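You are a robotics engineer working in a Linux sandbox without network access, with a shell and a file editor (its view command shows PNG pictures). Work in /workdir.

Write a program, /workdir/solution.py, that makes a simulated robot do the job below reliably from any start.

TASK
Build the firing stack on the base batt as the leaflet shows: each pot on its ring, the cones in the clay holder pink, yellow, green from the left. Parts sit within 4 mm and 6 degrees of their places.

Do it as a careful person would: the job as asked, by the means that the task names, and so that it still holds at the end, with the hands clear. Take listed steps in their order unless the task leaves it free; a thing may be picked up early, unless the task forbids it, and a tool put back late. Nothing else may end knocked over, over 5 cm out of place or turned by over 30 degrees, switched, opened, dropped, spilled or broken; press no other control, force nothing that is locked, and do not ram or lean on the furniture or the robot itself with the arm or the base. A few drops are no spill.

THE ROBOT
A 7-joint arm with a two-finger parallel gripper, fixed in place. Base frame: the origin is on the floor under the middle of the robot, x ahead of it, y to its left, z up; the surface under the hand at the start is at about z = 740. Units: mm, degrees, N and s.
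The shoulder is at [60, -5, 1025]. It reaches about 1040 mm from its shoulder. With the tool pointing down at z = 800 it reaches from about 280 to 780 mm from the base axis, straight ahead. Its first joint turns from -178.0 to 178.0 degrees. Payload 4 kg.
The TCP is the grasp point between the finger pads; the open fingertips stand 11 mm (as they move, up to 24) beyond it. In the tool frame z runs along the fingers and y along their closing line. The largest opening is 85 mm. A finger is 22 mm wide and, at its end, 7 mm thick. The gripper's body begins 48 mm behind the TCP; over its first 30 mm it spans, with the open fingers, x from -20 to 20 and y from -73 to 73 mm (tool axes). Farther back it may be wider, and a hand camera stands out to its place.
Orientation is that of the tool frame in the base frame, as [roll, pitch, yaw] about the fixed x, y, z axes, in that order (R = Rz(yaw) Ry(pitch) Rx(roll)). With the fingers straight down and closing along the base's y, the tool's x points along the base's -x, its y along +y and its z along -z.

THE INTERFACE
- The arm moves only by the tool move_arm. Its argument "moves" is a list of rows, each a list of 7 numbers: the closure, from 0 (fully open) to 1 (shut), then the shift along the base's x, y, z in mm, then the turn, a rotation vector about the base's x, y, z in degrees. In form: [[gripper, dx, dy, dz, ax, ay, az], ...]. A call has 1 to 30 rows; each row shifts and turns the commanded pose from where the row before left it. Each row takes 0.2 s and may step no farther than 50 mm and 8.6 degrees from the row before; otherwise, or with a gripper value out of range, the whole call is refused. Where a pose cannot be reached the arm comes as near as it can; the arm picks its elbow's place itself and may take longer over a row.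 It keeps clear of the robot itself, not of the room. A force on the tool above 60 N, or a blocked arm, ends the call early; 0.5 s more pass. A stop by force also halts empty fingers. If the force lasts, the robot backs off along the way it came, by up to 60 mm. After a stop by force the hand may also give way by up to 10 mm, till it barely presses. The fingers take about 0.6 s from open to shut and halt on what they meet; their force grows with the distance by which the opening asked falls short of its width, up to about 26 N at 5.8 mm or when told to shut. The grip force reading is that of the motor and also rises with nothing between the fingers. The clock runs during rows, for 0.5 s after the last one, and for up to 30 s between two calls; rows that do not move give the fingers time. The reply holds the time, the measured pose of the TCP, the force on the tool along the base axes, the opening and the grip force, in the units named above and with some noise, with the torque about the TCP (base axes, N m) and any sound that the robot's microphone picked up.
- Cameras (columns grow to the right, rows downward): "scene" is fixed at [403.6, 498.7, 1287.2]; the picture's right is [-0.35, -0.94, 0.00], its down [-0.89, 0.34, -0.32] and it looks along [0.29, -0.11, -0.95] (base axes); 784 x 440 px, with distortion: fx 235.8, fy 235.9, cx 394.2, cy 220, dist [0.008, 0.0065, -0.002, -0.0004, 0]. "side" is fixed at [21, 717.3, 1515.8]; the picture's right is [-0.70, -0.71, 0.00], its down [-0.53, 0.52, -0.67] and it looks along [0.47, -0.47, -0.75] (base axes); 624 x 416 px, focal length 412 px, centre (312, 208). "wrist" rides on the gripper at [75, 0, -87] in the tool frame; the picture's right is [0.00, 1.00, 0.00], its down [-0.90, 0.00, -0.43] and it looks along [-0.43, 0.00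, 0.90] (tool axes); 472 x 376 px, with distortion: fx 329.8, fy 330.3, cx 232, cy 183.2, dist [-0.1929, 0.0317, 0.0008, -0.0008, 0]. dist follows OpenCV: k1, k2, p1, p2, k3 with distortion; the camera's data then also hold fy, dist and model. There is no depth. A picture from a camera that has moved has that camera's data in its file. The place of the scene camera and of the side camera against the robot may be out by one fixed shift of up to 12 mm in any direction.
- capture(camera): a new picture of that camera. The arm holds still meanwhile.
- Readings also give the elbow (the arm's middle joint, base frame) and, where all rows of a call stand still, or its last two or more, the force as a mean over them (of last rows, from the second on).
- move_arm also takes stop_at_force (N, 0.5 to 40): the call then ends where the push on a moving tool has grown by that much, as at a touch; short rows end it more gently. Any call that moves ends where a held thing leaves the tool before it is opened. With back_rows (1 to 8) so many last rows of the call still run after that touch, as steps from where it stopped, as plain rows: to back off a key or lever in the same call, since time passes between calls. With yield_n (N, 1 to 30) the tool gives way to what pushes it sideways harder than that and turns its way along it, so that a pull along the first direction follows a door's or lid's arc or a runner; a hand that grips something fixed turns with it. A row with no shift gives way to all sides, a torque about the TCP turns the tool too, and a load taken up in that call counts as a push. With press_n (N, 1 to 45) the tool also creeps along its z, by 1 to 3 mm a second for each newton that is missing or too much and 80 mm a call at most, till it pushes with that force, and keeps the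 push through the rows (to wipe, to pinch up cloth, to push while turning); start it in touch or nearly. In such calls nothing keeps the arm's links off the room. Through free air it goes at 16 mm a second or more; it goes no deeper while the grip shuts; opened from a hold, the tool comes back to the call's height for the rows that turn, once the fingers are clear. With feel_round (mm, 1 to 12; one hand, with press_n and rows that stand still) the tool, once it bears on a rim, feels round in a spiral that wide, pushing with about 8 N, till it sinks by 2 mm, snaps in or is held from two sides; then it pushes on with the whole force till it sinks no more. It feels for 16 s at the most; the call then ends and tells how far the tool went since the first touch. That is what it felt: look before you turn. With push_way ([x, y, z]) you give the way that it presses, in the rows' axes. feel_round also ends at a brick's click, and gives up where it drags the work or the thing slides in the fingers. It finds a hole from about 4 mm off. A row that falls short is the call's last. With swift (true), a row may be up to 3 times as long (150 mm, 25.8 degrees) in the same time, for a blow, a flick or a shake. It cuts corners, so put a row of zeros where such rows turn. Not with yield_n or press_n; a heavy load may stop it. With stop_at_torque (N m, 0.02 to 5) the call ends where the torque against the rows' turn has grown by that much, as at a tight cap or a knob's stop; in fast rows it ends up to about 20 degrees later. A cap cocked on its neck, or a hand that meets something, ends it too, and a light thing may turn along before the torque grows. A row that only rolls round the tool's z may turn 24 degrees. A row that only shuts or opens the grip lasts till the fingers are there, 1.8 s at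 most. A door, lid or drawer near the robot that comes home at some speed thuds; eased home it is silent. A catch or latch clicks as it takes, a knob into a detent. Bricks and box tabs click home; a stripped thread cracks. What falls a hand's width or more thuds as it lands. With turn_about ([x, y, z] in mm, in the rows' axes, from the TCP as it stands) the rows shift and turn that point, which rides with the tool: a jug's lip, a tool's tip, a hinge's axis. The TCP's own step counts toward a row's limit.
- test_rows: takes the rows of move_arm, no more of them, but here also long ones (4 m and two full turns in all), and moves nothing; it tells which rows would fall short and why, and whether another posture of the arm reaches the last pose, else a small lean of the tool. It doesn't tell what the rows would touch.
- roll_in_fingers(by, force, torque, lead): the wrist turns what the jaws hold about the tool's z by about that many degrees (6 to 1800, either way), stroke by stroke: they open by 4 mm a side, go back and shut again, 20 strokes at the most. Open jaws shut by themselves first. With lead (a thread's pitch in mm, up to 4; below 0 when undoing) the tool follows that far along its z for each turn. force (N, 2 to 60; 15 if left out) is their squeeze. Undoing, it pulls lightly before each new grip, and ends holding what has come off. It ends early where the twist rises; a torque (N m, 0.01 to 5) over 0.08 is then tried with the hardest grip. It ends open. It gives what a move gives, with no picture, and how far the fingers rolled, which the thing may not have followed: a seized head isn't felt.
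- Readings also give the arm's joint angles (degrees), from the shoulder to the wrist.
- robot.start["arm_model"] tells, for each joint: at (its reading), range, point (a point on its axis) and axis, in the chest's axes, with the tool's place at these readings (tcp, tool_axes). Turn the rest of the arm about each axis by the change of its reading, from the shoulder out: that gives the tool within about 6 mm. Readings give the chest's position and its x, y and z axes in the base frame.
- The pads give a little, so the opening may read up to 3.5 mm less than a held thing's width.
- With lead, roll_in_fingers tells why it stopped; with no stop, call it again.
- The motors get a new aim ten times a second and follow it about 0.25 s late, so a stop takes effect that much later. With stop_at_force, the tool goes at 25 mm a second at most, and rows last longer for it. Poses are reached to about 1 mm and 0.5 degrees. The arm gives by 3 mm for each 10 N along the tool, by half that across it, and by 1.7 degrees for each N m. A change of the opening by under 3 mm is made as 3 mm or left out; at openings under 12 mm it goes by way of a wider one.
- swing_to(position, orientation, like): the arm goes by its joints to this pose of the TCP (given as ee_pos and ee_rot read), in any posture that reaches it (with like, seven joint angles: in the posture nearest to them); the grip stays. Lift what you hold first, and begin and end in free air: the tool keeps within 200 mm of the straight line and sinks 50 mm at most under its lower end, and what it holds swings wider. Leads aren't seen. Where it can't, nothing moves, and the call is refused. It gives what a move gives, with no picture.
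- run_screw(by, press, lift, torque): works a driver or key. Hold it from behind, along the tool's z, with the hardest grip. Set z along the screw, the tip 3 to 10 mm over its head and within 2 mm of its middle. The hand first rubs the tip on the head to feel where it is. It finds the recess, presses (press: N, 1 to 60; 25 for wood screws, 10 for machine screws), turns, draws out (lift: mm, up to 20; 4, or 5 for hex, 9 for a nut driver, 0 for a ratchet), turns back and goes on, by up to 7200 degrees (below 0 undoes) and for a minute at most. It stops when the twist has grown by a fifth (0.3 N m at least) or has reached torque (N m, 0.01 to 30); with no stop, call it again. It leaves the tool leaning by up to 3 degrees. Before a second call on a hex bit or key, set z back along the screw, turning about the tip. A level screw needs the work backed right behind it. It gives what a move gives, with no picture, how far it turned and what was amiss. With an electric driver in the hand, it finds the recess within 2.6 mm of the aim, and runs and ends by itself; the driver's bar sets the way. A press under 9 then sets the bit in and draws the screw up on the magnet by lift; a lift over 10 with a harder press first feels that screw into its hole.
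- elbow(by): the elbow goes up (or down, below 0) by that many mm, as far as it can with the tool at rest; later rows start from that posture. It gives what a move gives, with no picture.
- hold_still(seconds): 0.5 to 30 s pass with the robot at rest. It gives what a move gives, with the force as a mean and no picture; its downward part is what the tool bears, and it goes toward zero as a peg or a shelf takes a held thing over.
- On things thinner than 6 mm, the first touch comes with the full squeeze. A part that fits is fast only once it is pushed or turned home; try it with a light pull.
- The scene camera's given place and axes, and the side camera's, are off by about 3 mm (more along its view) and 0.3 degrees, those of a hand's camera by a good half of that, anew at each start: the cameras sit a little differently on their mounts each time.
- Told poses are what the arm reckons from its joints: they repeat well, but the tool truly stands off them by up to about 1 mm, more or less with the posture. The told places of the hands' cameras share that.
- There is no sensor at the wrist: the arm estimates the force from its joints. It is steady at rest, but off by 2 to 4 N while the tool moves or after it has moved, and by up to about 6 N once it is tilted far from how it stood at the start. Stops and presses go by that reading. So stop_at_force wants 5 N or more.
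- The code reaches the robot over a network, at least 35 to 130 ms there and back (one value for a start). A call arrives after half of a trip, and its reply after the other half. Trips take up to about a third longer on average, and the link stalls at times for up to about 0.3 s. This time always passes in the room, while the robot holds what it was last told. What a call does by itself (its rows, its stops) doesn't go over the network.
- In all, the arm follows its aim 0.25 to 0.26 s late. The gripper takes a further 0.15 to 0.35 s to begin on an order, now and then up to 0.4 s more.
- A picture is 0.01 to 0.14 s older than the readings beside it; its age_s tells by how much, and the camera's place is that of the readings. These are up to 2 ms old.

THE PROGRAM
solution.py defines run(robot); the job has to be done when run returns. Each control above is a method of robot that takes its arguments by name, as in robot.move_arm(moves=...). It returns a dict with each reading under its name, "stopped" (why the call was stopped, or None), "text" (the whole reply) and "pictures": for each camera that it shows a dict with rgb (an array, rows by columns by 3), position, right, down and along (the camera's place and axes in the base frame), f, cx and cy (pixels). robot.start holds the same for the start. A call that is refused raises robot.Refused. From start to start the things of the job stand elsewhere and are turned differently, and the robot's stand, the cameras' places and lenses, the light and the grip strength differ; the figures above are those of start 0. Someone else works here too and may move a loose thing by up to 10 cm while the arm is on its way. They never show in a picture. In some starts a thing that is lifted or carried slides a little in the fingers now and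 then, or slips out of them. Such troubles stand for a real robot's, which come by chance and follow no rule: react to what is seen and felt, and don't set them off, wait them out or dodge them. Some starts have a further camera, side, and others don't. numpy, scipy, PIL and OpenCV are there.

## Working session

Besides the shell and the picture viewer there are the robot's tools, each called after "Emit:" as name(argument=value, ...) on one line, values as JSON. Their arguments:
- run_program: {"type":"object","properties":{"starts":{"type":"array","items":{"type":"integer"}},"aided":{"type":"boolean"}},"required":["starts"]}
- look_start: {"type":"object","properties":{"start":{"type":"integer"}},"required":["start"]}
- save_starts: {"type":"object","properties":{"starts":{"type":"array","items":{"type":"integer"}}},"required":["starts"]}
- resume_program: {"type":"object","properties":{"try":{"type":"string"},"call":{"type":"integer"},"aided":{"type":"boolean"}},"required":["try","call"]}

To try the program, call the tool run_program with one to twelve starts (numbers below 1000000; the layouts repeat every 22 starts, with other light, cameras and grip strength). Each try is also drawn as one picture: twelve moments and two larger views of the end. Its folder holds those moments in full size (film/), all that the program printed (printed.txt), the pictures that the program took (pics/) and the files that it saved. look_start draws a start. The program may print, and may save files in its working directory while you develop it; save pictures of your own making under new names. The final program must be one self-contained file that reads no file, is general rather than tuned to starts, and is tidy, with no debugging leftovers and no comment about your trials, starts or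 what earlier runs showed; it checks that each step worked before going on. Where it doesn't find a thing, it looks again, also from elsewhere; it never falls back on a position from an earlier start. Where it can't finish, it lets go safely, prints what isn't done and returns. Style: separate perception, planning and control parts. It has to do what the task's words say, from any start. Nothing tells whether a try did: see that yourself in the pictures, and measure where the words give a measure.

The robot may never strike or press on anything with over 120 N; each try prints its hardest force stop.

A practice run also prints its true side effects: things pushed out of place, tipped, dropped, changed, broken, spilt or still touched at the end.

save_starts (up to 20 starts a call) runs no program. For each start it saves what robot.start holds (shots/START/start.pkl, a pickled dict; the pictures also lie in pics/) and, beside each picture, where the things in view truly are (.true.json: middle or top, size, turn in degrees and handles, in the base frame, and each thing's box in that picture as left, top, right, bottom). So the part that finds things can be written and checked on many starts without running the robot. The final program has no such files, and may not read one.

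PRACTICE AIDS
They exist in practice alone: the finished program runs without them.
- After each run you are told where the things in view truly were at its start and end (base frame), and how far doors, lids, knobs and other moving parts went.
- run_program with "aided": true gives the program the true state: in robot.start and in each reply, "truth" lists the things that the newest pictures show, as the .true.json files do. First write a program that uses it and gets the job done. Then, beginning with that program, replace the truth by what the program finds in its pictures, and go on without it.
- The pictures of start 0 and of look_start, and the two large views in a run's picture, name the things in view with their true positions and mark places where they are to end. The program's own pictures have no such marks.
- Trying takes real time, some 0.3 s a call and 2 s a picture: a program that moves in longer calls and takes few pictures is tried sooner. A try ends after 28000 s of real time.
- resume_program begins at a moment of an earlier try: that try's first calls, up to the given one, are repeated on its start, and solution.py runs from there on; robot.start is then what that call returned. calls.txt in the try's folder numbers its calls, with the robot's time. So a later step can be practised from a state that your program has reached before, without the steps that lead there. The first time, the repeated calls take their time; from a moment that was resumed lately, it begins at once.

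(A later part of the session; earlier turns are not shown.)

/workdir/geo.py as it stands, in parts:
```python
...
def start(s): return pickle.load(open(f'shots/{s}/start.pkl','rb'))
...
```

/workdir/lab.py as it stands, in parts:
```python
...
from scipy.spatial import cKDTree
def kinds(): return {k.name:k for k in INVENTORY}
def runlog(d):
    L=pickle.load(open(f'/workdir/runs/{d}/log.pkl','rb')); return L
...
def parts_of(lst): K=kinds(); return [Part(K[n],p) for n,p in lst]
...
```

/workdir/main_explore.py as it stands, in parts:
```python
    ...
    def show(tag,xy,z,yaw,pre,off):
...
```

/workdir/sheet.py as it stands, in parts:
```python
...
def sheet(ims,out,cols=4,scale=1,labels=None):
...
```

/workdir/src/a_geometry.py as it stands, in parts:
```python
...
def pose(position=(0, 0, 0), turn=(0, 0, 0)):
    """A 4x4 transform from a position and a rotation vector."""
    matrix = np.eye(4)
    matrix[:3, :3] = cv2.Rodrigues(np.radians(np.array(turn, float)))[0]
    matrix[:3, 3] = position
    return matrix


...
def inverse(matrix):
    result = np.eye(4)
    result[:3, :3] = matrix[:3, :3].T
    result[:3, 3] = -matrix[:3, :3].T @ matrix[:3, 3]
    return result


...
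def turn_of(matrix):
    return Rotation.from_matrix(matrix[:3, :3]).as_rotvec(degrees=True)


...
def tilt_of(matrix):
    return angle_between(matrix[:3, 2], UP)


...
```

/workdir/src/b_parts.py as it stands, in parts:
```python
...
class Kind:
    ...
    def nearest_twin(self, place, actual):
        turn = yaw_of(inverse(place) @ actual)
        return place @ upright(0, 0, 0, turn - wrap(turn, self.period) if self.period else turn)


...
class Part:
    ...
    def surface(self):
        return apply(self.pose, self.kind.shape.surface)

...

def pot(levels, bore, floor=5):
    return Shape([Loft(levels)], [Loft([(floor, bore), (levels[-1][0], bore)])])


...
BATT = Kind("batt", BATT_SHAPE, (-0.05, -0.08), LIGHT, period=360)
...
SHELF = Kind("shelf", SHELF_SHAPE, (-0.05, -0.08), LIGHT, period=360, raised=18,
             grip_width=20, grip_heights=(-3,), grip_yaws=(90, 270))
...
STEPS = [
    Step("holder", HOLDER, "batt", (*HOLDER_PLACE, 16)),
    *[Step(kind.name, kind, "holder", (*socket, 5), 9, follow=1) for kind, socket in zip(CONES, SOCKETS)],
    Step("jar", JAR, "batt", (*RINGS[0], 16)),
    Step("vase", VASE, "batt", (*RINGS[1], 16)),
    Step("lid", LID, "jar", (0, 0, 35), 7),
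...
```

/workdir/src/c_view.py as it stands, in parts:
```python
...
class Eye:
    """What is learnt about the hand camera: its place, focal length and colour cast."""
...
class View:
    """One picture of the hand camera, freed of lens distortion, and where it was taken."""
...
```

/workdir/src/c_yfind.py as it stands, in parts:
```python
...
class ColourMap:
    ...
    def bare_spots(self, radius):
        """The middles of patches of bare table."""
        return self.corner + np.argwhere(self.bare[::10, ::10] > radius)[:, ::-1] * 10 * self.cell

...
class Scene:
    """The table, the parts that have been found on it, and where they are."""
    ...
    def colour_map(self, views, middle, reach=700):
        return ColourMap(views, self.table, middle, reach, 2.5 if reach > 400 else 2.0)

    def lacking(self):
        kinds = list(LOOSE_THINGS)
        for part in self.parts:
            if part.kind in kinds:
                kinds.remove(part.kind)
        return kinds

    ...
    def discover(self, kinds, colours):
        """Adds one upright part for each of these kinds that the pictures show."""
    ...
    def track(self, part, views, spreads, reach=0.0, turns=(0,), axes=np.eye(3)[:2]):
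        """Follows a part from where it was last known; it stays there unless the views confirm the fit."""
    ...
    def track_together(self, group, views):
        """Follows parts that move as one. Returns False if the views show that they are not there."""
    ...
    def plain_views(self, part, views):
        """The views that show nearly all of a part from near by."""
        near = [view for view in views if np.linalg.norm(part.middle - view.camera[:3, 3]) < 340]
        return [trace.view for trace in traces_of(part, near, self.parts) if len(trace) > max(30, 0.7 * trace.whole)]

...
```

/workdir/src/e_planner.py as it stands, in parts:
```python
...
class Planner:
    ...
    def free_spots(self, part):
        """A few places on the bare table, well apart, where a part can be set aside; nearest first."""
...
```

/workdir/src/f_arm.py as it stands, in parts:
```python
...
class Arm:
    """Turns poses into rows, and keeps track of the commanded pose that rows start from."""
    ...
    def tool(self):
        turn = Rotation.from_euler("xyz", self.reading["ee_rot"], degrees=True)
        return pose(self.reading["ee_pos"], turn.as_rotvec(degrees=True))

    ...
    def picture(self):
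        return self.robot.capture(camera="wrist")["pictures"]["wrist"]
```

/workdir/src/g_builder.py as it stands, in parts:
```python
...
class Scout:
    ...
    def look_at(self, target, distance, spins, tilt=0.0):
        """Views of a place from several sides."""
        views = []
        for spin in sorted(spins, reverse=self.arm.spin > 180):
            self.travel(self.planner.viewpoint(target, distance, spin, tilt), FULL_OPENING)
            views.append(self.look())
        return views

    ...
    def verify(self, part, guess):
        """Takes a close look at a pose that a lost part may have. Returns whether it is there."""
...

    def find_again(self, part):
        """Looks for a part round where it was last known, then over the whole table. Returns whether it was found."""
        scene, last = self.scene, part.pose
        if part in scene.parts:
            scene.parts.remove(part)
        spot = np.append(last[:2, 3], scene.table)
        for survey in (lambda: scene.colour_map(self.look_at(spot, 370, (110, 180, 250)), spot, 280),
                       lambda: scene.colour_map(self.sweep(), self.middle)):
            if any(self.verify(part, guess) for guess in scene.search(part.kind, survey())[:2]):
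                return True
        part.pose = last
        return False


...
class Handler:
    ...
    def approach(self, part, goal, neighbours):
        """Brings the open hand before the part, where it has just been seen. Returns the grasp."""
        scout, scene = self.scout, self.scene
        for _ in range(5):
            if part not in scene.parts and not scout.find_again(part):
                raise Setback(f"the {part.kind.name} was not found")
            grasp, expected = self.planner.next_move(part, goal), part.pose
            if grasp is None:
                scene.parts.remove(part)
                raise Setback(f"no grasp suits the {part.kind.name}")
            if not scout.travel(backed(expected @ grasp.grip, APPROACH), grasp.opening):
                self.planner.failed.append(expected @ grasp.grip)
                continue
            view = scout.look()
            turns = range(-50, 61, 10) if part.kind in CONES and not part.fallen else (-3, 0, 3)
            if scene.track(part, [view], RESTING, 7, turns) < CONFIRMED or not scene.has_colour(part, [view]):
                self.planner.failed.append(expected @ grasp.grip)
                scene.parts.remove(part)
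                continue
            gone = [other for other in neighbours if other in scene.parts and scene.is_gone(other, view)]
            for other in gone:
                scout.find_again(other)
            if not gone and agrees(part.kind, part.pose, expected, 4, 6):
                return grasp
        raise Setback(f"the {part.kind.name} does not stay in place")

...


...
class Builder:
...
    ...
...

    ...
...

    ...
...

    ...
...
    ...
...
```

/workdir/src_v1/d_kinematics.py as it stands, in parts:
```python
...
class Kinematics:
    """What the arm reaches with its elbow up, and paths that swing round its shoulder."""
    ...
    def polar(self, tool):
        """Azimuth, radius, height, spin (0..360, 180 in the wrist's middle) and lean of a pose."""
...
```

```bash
        arm, scene, expected = self.arm, self.scene, part.pose
        tool = expected @ grasp.grip
        if not arm.follow([backed(tool, APPROACH - 15)], [tool], step=8, stop_at_force=TOUCH + 2):
            self.planner.failed.append(tool)
            if np.linalg.norm(arm.tool[:3, 3] - tool[:3, 3]) > 2:
                self.let_go(grasp.opening)
                raise Setback(f"the hand met something on its way to the {part.kind.name}")
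        view = self.scout.look()
        in_view = traces_of(part, [view], scene.parts)
        if in_view and scene.track(part, [view], RESTING, 4) < GONE or not agrees(part.kind, part.pose, expected, 4, 12):
            self.let_go(grasp.opening)
            raise Setback(f"the {part.kind.name} has moved")
        arm.set_opening(0)
        if abs(arm.width - part.kind.grip_width + 1) > (8 if part.fallen else 4.5):
            self.planner.failed.append(tool)
            self.let_go(grasp.opening)
            raise Setback(f"the fingers missed the {part.kind.name}")
        scene.track(part, [self.scout.look()], GRIPPED, 3)
        self.load, self.grip, self.taken_from = part, inverse(part.pose) @ arm.tool, part.pose
        arm.follow([shifted(arm.aim, LIFT * UP)], step=14)
        self.check_load()

    def check_load(self):
        """Moves the load's model along with the hand, and notices if the fingers are empty."""
        part = self.load
        part.pose = self.arm.tool @ inverse(self.grip)
        if self.arm.lost_hold:
            self.scene.parts.remove(part)
            self.let_go(0)
            raise Setback(f"the {part.kind.name} slipped out of the fingers")

    def let_go(self, opening):
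        arm, self.load = self.arm, None
        arm.set_opening(opening)
        arm.follow([backed(arm.aim, APPROACH)], step=20)

    def carry(self, place, height):
        """Brings the load this high over a place."""
        arrived = self.scout.travel(shifted(place, height * UP) @ self.grip, 0, self.load)
        self.check_load()
        if not arrived:
            self.planner.failed.append(place @ self.grip)
            raise Setback(f"the arm did not get the {self.load.kind.name} to its place")

    def sight(self):
        """Measures how the load sits in the fingers. Returns the view."""
        self.check_load()
        view, load = self.scout.look(), self.load
        support, held = self.scene.track(load, [view], IN_HAND), load.pose
        if support < 0.5:
            slid = self.scene.track(load, [view], SLID, 14, range(-24, 25, 6), view.tool[:3, [2, 0]].T)
            if slid < support + 0.08:
                load.pose = held
        self.grip = inverse(load.pose) @ view.tool
        return view

    def tool_over(self, place, height):
        """The tool's pose that holds the load this high over a place."""
        return shifted(self.load.kind.nearest_twin(place, self.load.pose), height * UP) @ self.grip

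    def seat(self, locate, entry):
        """Lowers the load on the place that `locate` finds in a view. Returns whether it went home."""
        arm, place = self.arm, locate(self.sight())
        for nudge in NUDGES:
            for _ in range(3):
                arm.follow([self.tool_over(place, entry + 4)], step=10)
                place = locate(self.sight())
                if np.linalg.norm((self.tool_over(place, entry + 4) - arm.tool)[:3, 3]) < 1.5:
                    break
            over, under = (shifted(self.tool_over(place, height), (*nudge, 0)) for height in (entry + 2, -6))
            arm.follow([over], [under], step=2, stop_at_force=TOUCH)
            place = locate(self.sight())
            if agrees(self.load.kind, self.load.pose, place, 2.2, 4, height=max(entry / 2, 3)):
                return True
            arm.follow([shifted(arm.aim, 5 * UP)])
        return False

    def release(self):
        """Lets go of the load and backs off. Returns a view of it."""
        self.let_go(self.arm.width + RELEASE_PLAY)
        return self.scout.look()

    def set_aside(self, place):
        """Sets the load down where nothing has to fit."""
        arm, part = self.arm, self.load
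        self.carry(place, LIFT)
        self.sight()
        arm.follow([self.tool_over(place, 16)], step=10)
        arm.follow([self.tool_over(place, -12)], step=2, stop_at_force=TOUCH)
        self.check_load()
        self.scene.track(part, [self.release()], SET_DOWN, 4)

    def put_back(self):
        """Frees the hand: the load goes back where it came from, or else down where it is."""
        try:
            if self.load:
                self.set_aside(self.taken_from)
        except Setback:
            if self.load:
                drop = self.load.surface[:, 2].min() - self.scene.table + 10
                self.arm.follow([shifted(self.arm.aim, -drop * UP)], step=4, stop_at_force=TOUCH)
                self.scene.parts.remove(self.load)
                self.release()


def agrees(kind, actual, place, shift, turn, height=4.0):
    """Whether a part's pose is within these limits of a place."""
    place = kind.nearest_twin(place, actual)
    offset = actual[:3, 3] - place[:3, 3]
    return (np.linalg.norm(offset[:2]) < shift and abs(offset[2]) < height
            and np.linalg.norm(turn_of(inverse(place) @ actual)) < turn)


# ======================================================================================
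# Control: building the stack
# ======================================================================================

TRIES_PER_STEP = 7


class Builder:
    """Works through the leaflet's steps, and goes back to any part that does not sit right."""

    def __init__(self, robot):
        self.scout = Scout(robot)
        self.handler, self.scene = Handler(self.scout), self.scout.scene
        self.parts = {}   # the part that each step uses, by the step's name
        self.done = set()

    @property
    def open_steps(self):
        return [step for step in STEPS if step.name not in self.done]

    @property
    def stack(self):
        return [self.parts["batt"]] + [self.parts[step.name] for step in STEPS if step.name in self.done]

    def part_for(self, step):
        if step.name not in self.parts:
            spare = [part for part in self.scene.parts if part.kind is step.kind and part not in self.parts.values()]
            self.parts[step.name] = spare[0] if spare else Part(step.kind, self.parts["batt"].pose)
        return self.parts[step.name]

    def place_of(self, step):
        """Where a step's part belongs: between its place on the batt and that on its own base."""
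        batt, base = self.parts["batt"].pose, self.parts[step.base]
        on_batt = batt @ pose(step.on_batt)
        on_base = base.kind.nearest_twin(base.pose, batt) @ pose(step.place)
        return between(on_batt, on_base, step.follow)

    def locate(self, step, view):
        """The step's place, after the stack has been measured in this view."""
        if not self.scene.track_together(self.stack, [view]):
            raise Setback("the stack is not where it was")
        base = self.parts[step.base]
        if base.kind is not BATT and self.scene.plain_views(base, [view]) or step.follow == 1:
            self.scene.track(base, [view], SETTLED, 2)
        return self.place_of(step)

    def sits_right(self, step, views):
        part = self.parts[step.name]
        seen = self.scene.track(part, views, SET_DOWN, 3) > CONFIRMED
        return seen and agrees(step.kind, part.pose, self.place_of(step), 2.6, 4.5, height=3.5)

    def build(self, step):
        """Brings a step's part to its place, by way of the bare table where one grasp cannot do it."""
        handler, part = self.handler, self.part_for(step)
        for _ in range(4):
            neighbours = [other for other in self.scene.parts if other is not part and other not in self.stack]
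            grasp = handler.approach(part, self.place_of(step), neighbours)
            handler.take(part, grasp)
            if not grasp.stopover:
                break
            handler.set_aside(grasp.goal)
        else:
            raise Setback(f"the {part.kind.name} does not come to lie within reach")
        handler.carry(grasp.goal, step.entry + LIFT)
        if not handler.seat(functools.partial(self.locate, step), step.entry):
            self.scout.planner.failed.append(grasp.goal @ grasp.grip)
            raise Setback(f"the {step.name} does not go home")
        view = handler.release()
        self.locate(step, view)
        if not self.sits_right(step, [view]):
            raise Setback(f"the {step.name} does not sit right")
        self.done.add(step.name)

    def find_stack(self):
        """Finds the batt anew, and moves the models of all that stands on it along."""
        batt, *carried = self.stack
        before = batt.pose
        self.scene.parts = [part for part in self.scene.parts if part not in carried]
        if not self.scout.find_again(batt):
            self.scene.parts.append(batt)
        for part in carried:
            part.pose = batt.pose @ inverse(before) @ part.pose
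        self.scene.parts += carried

    def inspect(self):
        """Looks at the stack from both sides, and reopens the steps of parts on its top that are amiss."""
        for _ in range(2):
            top = max(part.pose[2, 3] for part in self.stack)
            views = self.scout.look_at(np.append(self.parts["batt"].middle[:2], top), 270, (105, 255), tilt=15)
            if self.scene.track_together(self.stack, views):
                break
            self.find_stack()
        for step in reversed(STEPS):
            plain = step.name in self.done and self.scene.plain_views(self.parts[step.name], views)
            if plain and not self.sits_right(step, plain):
                self.done.remove(step.name)
            if plain and step.kind is SHELF:
                break

    def run(self):
        self.parts["batt"] = self.scout.survey()
        tries = collections.Counter()
        while self.open_steps:
            step = self.open_steps[0]
            tries[step] += 1
            if tries[step] > TRIES_PER_STEP:
                return
            try:
                self.build(step)
                if not self.open_steps or self.open_steps[0].kind is SHELF:
                    self.inspect()
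            except Setback as setback:
                print(f"{step.name}: {setback}")
                self.handler.put_back()
                self.inspect()


def run(robot):
    builder = Builder(robot)
    try:
        builder.run()
    except Setback as setback:
        print(setback)
    missing = ", ".join(step.name for step in builder.open_steps)
    print(f"Not done: {missing}." if missing else "The stack is built.")
EOF
python3 - <<'EOF'
s=open('/workdir/src/a_geometry.py').read().replace('import functools','import collections\nimport functools'); open('/workdir/src/a_geometry.py','w').write(s)
s=open('/workdir/src/c_view.py').read()
s=s.replace('''    @functools.cached_property
    def tones''','''    def table_share(self, points):
        """How many of these points of the table's plane lie on the table."""
        return float(sample(self.wood.astype(np.float32), self.project(points)[None]).mean())

    @functools.cached_property
    def tones''')
open('/workdir/src/c_view.py','w').write(s)
s=open('/workdir/src/f_arm.py').read()
s=s.replace('''    @property
    def spin''','''    @property
    def lost_hold(self):
        return self.width < 4 or "left the tool" in (self.reading["stopped"] or "")

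    @property
    def spin''')
open('/workdir/src/f_arm.py','w').write(s)
EOF
```

```text
(no output)
```

```bash
cd /workdir && python3 - <<'EOF'
s=open('src/g_builder.py').read()
a=s.index('    def inspect(self):'); b=s.index('    def run(self):')
s=s[:a]+'''    def inspect(self):
        """Measures the stack from both sides, and reopens the steps of uncovered parts that are amiss."""
        for _ in range(2):
            heights = [part.middle[2] for part in self.stack]
            middle = np.append(self.parts["batt"].middle[:2], (min(heights) + max(heights)) / 2)
            views = self.scout.look_at(middle, 290, (105, 255), tilt=20)
            if self.scene.track_together(self.stack, views):
                break
            self.find_stack()
        for part in self.stack:
            self.scene.track(part, views, SETTLED)
        finished = [step for step in STEPS if step.name in self.done]
        for step in reversed(finished):
            if step.kind is SHELF and step is not finished[-1]:
                break
            plain = self.scene.plain_views(self.parts[step.name], views)
            if plain and not self.sits_right(step, plain):
                self.done.remove(step.name)
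            if step.kind is SHELF:
                break

'''+s[b:]
s=s.replace("if not self.open_steps or self.open_steps[0].kind is SHELF:","if SHELF in [following.kind for following in [step] + self.open_steps[:1]]:")
s=s.replace('''    def find_again(self, part):
        """Looks for a part round where it was last known, then over the whole table. Returns whether it was found."""
        scene, last = self.scene, part.pose
        if part in scene.parts:
            scene.parts.remove(part)
''','''    def find_again(self, part, goal=None):
        """Looks for a part round where it was last known, then over the whole table. Returns whether it was found."""
        scene, last = self.scene, part.pose
        if part in scene.parts:
            scene.parts.remove(part)
        if goal is not None and agrees(part.kind, last, goal, 10, 20, height=50) and self.verify(part, goal):
            return True
''')
s=s.replace("not scout.find_again(part):\n                raise","not scout.find_again(part, goal):\n                raise")
a=s.index('def agrees('); b=s.index('# =====',a)
ag=s[a:b]; s=s[:a]+s[b:]
open('src/g_builder.py','w').write(s)
s=open('src/b_parts.py').read()
s=s.replace('def pot(',ag+'def pot(',1)
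open('src/b_parts.py','w').write(s)
s=open('src/f_arm.py').read()
s=s.replace('''        return self.robot.capture(camera="wrist")["pictures"]["wrist"]''','''        self.reading = self.robot.capture(camera="wrist")
        return self.reading["pictures"]["wrist"]''')
open('src/f_arm.py','w').write(s)
EOF
cat > devtail.py <<'EOF'


# ---------------- development logging (not part of the final program)
import pickle as _pk, sys as _sys, traceback as _tb, time as _time
_LOG = dict(views=[], tracks=[], moves=[], notes=[]); _B = []
_print = print
def _arm(): return _B[0].scout.arm
def _note(*a):
    _LOG['notes'].append(f"{_arm().reading['t']:6.1f} v{len(_LOG['views'])-1:<3d} " + ' '.join(map(str, a)))
def print(*a):
    _note('##', *a); _print(f"[{_arm().reading['t']:.0f}s]", *a)
def _f(a, n=1): return '(' + ' '.join(f'{x:.{n}f}' for x in np.ravel(a)) + ')'
_vi = View.__init__
def _vinit(self, picture, tool, opening, eye):
    _vi(self, picture, tool, opening, eye); self.index = len(_LOG['views'])
    _LOG['views'].append(dict(picture=picture, tool=tool, opening=opening, eye=(eye.mount, eye.zoom, eye.table_warmth), truth=_arm().reading.get('truth'), by=_sys._getframe(2).f_code.co_name,
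                              parts=[(p.kind.name, p.pose) for p in _B[0].scene.parts], t=_arm().reading['t']))
View.__init__ = _vinit
_tr = Scene.track
def _track(self, part, views, spreads, *a, **k):
    p0 = part.pose; s = _tr(self, part, views, spreads, *a, **k); D = part.pose @ inverse(p0); by = _sys._getframe(1).f_code.co_name
    _LOG['tracks'].append(dict(view=views[0].index, kind=part.kind.name, before=p0, after=part.pose, support=s, by=by, spreads=spreads))
    if by not in ('inspect', 'is_gone') or by == 'is_gone' and s < CONFIRMED:
        _note('  track', by, part.kind.name, 'ok' if s > CONFIRMED else 'LOST', f's{s:.2f} d', _f(part.pose[:3, 3] - p0[:3, 3]), _f(turn_of(D)))
    return s
Scene.track = _track
_rf = refine
def refine(group, *a, **k):
    s = _rf(group, *a, **k); _LOG['last'] = s; return s
_tt = Scene.track_together
def _ttrack(self, group, views):
    p0 = group[0].pose; _LOG['last'] = -1; ok = _tt(self, group, views); p = group[0].pose
    _note('  stack', 'ok' if ok else 'LOST', f"s{_LOG['last']:.2f} d", _f(p[:3, 3] - p0[:3, 3]), _f(turn_of(p @ inverse(p0)))); return ok
Scene.track_together = _ttrack
_sd = Arm.send
def _send(self, poses, **o):
    ok = _sd(self, poses, **o); r = self.reading
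    _LOG['moves'].append(dict(target=poses[-1], tool=self.tool, ok=ok, reading={k: v for k, v in r.items() if k not in ('pictures', 'truth')}, options=o, n=len(poses)))
    heard = [l for l in r['text'].split('\n') if 'sound' in l or 'heard' in l]
    if not ok or heard: _note('  move', 'ok' if ok else 'STOP', str(r['stopped'])[:48], 'left', _f(poses[-1][:3, 3] - self.tool[:3, 3]), 'F', _f(r['ft_force']), 'w', r['width'], heard or '', *(('q', _f(r['joint angles'], 0)) if not r['stopped'] else ()))
    return ok
Arm.send = _send
def _wrap(cls, name, show):
    f = getattr(cls, name)
    def g(self, *a, **k):
        t = _time.process_time(); r = f(self, *a, **k); _note(name, show(self, r, *a), f'[{_time.process_time() - t:.0f}s cpu]' if _time.process_time() - t > 6 else ''); return r
    setattr(cls, name, g)
def _err(b, step):
    p = b.parts[step.name].pose; e = inverse(step.kind.nearest_twin(b.place_of(step), p)) @ p; return step.name + ' ' + _f(e[:3, 3]) + _f(turn_of(e))
_wrap(Scout, 'survey', lambda b, r: f"{len(b.scene.parts)} table {b.scene.table:.1f} zoom {b.scene.eye.zoom:.4f} lacking {[k.name for k in b.scene.lacking()]} spots {len(b.scene.bare_spots)}")
_wrap(Handler, 'take', lambda b, r, part, g: f"{part.kind.name} w {b.arm.width} cost {g.cost:.1f} lean {180 - tilt_of(g.grip):.0f} polar {_f(b.scout.kinematics.polar(b.arm.tool)[:4], 0)} q {_f(b.arm.reading['joint angles'], 0)}" + ' STOPOVER' * g.stopover)
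_wrap(Handler, 'seat', lambda b, r, *a: f"{r}")
_wrap(Handler, 'set_aside', lambda b, r, p: f"{_f(p[:3, 3], 0)} tilt {tilt_of(p):.0f}")
_wrap(Builder, 'sits_right', lambda b, r, step, v: f"{r} {_err(b, step)}")
_wrap(Builder, 'inspect', lambda b, r: f"open {len(b.open_steps)}")
_wrap(Scout, 'find_again', lambda b, r, part, *a: f"{r} {part.kind.name} {_f(part.pose[:3, 3])} tilt {tilt_of(part.pose):.0f}")
_wrap(Scene, 'search', lambda b, r, kind, c: f"{kind.name} {[(_f(p[:3, 3], 0), round(tilt_of(p))) for p in r[:3]]}")
_wrap(Planner, 'stopover', lambda b, r, part, att, on: f"{part.kind.name} {r and (round(r.cost, 1), _f(r.goal[:3, 3], 0))}")
_bi = Builder.__init__
def _binit(self, robot): _bi(self, robot); _B[:] = [self]
Builder.__init__ = _binit
_run = run
def run(robot):
    try:
        _run(robot)
    except Exception:
        _print(_tb.format_exc()[-900:]); _note(_tb.format_exc()); raise
    finally:
        _LOG['start'] = {k: v for k, v in robot.start.items() if k != 'pictures'}; _LOG['placed'] = {n: p.pose for n, p in _B[0].parts.items()}; _LOG['spots'] = _B[0].scene.bare_spots
        _pk.dump(_LOG, open('log.pkl', 'wb')); open('notes.txt', 'w').write('\n'.join(_LOG['notes']) + '\n')
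EOF
sed -i "s/def kinds(): return {k.name:k for k in INVENTORY}/def kinds(): return {k.name:k for k in LOOSE_THINGS+[BATT]}/" lab.py
cat > t11.py <<'EOF'
from lab import *
from t5 import err
EOF
cat > t11.py <<'EOF'
"offline survey + plan on logged runs"
from lab import *
def survey(d):
    L=runlog(d); n=[i for i,v in enumerate(L['views']) if v['by']=='approach'][0]
    S=Scene(); S.eye=Eye(*L['views'][n]['eye']); V=[View(e['picture'],e['tool'],e['opening'],S.eye) for e in L['views'][:n]]
    B=[p for p in parts_of(L['views'][n]['parts']) if p.kind is BATT][0]; S.parts=[B]; S.table=B.pose[2,3]
    C=S.colour_map(V,B.middle); S.bare_spots=C.bare_spots(45); S.discover(S.lacking(),C)
    return L,S,C,B
if __name__=='__main__':
    ims=[]
    for d in sys.argv[1:]:
        t=time.time(); L,S,C,B=survey(d); K=Kinematics(L['start']); P=Planner(K,S)
        im=np.dstack([C.on_table*80,(C.bare>0)*120,(C.bare>45)*200]).astype(np.uint8)
        for p in S.parts:
            for q in p.surface[::5]: cv2.circle(im,tuple(((q[:2]-C.corner)/C.cell).astype(int).tolist()),0,(255,255,0))
        for q in P.free_spots(S.parts[3]): cv2.circle(im,tuple(((q[:2]-C.corner)/C.cell).astype(int).tolist()),4,(255,0,0),-1)
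        ims.append(im); print(d,[k.name for k in S.lacking()],len(P.free_spots(S.parts[3])),round(time.time()-t,1))
    sheet(ims,'v/a.png',4,.75)
EOF
./build.sh && python3 t11.py 012_start11 012_start2 012_start3 012_start4 012_start5 012_start6 012_start7 010_start0
```

```text
1689 lines
012_start11 [] 5 11.5
012_start2 [] 5 10.9
012_start3 [] 5 11.5
012_start4 [] 5 10.0
012_start5 [] 5 11.1
012_start6 [] 5 11.1
012_start7 [] 5 11.3
010_start0 [] 5 11.6
```

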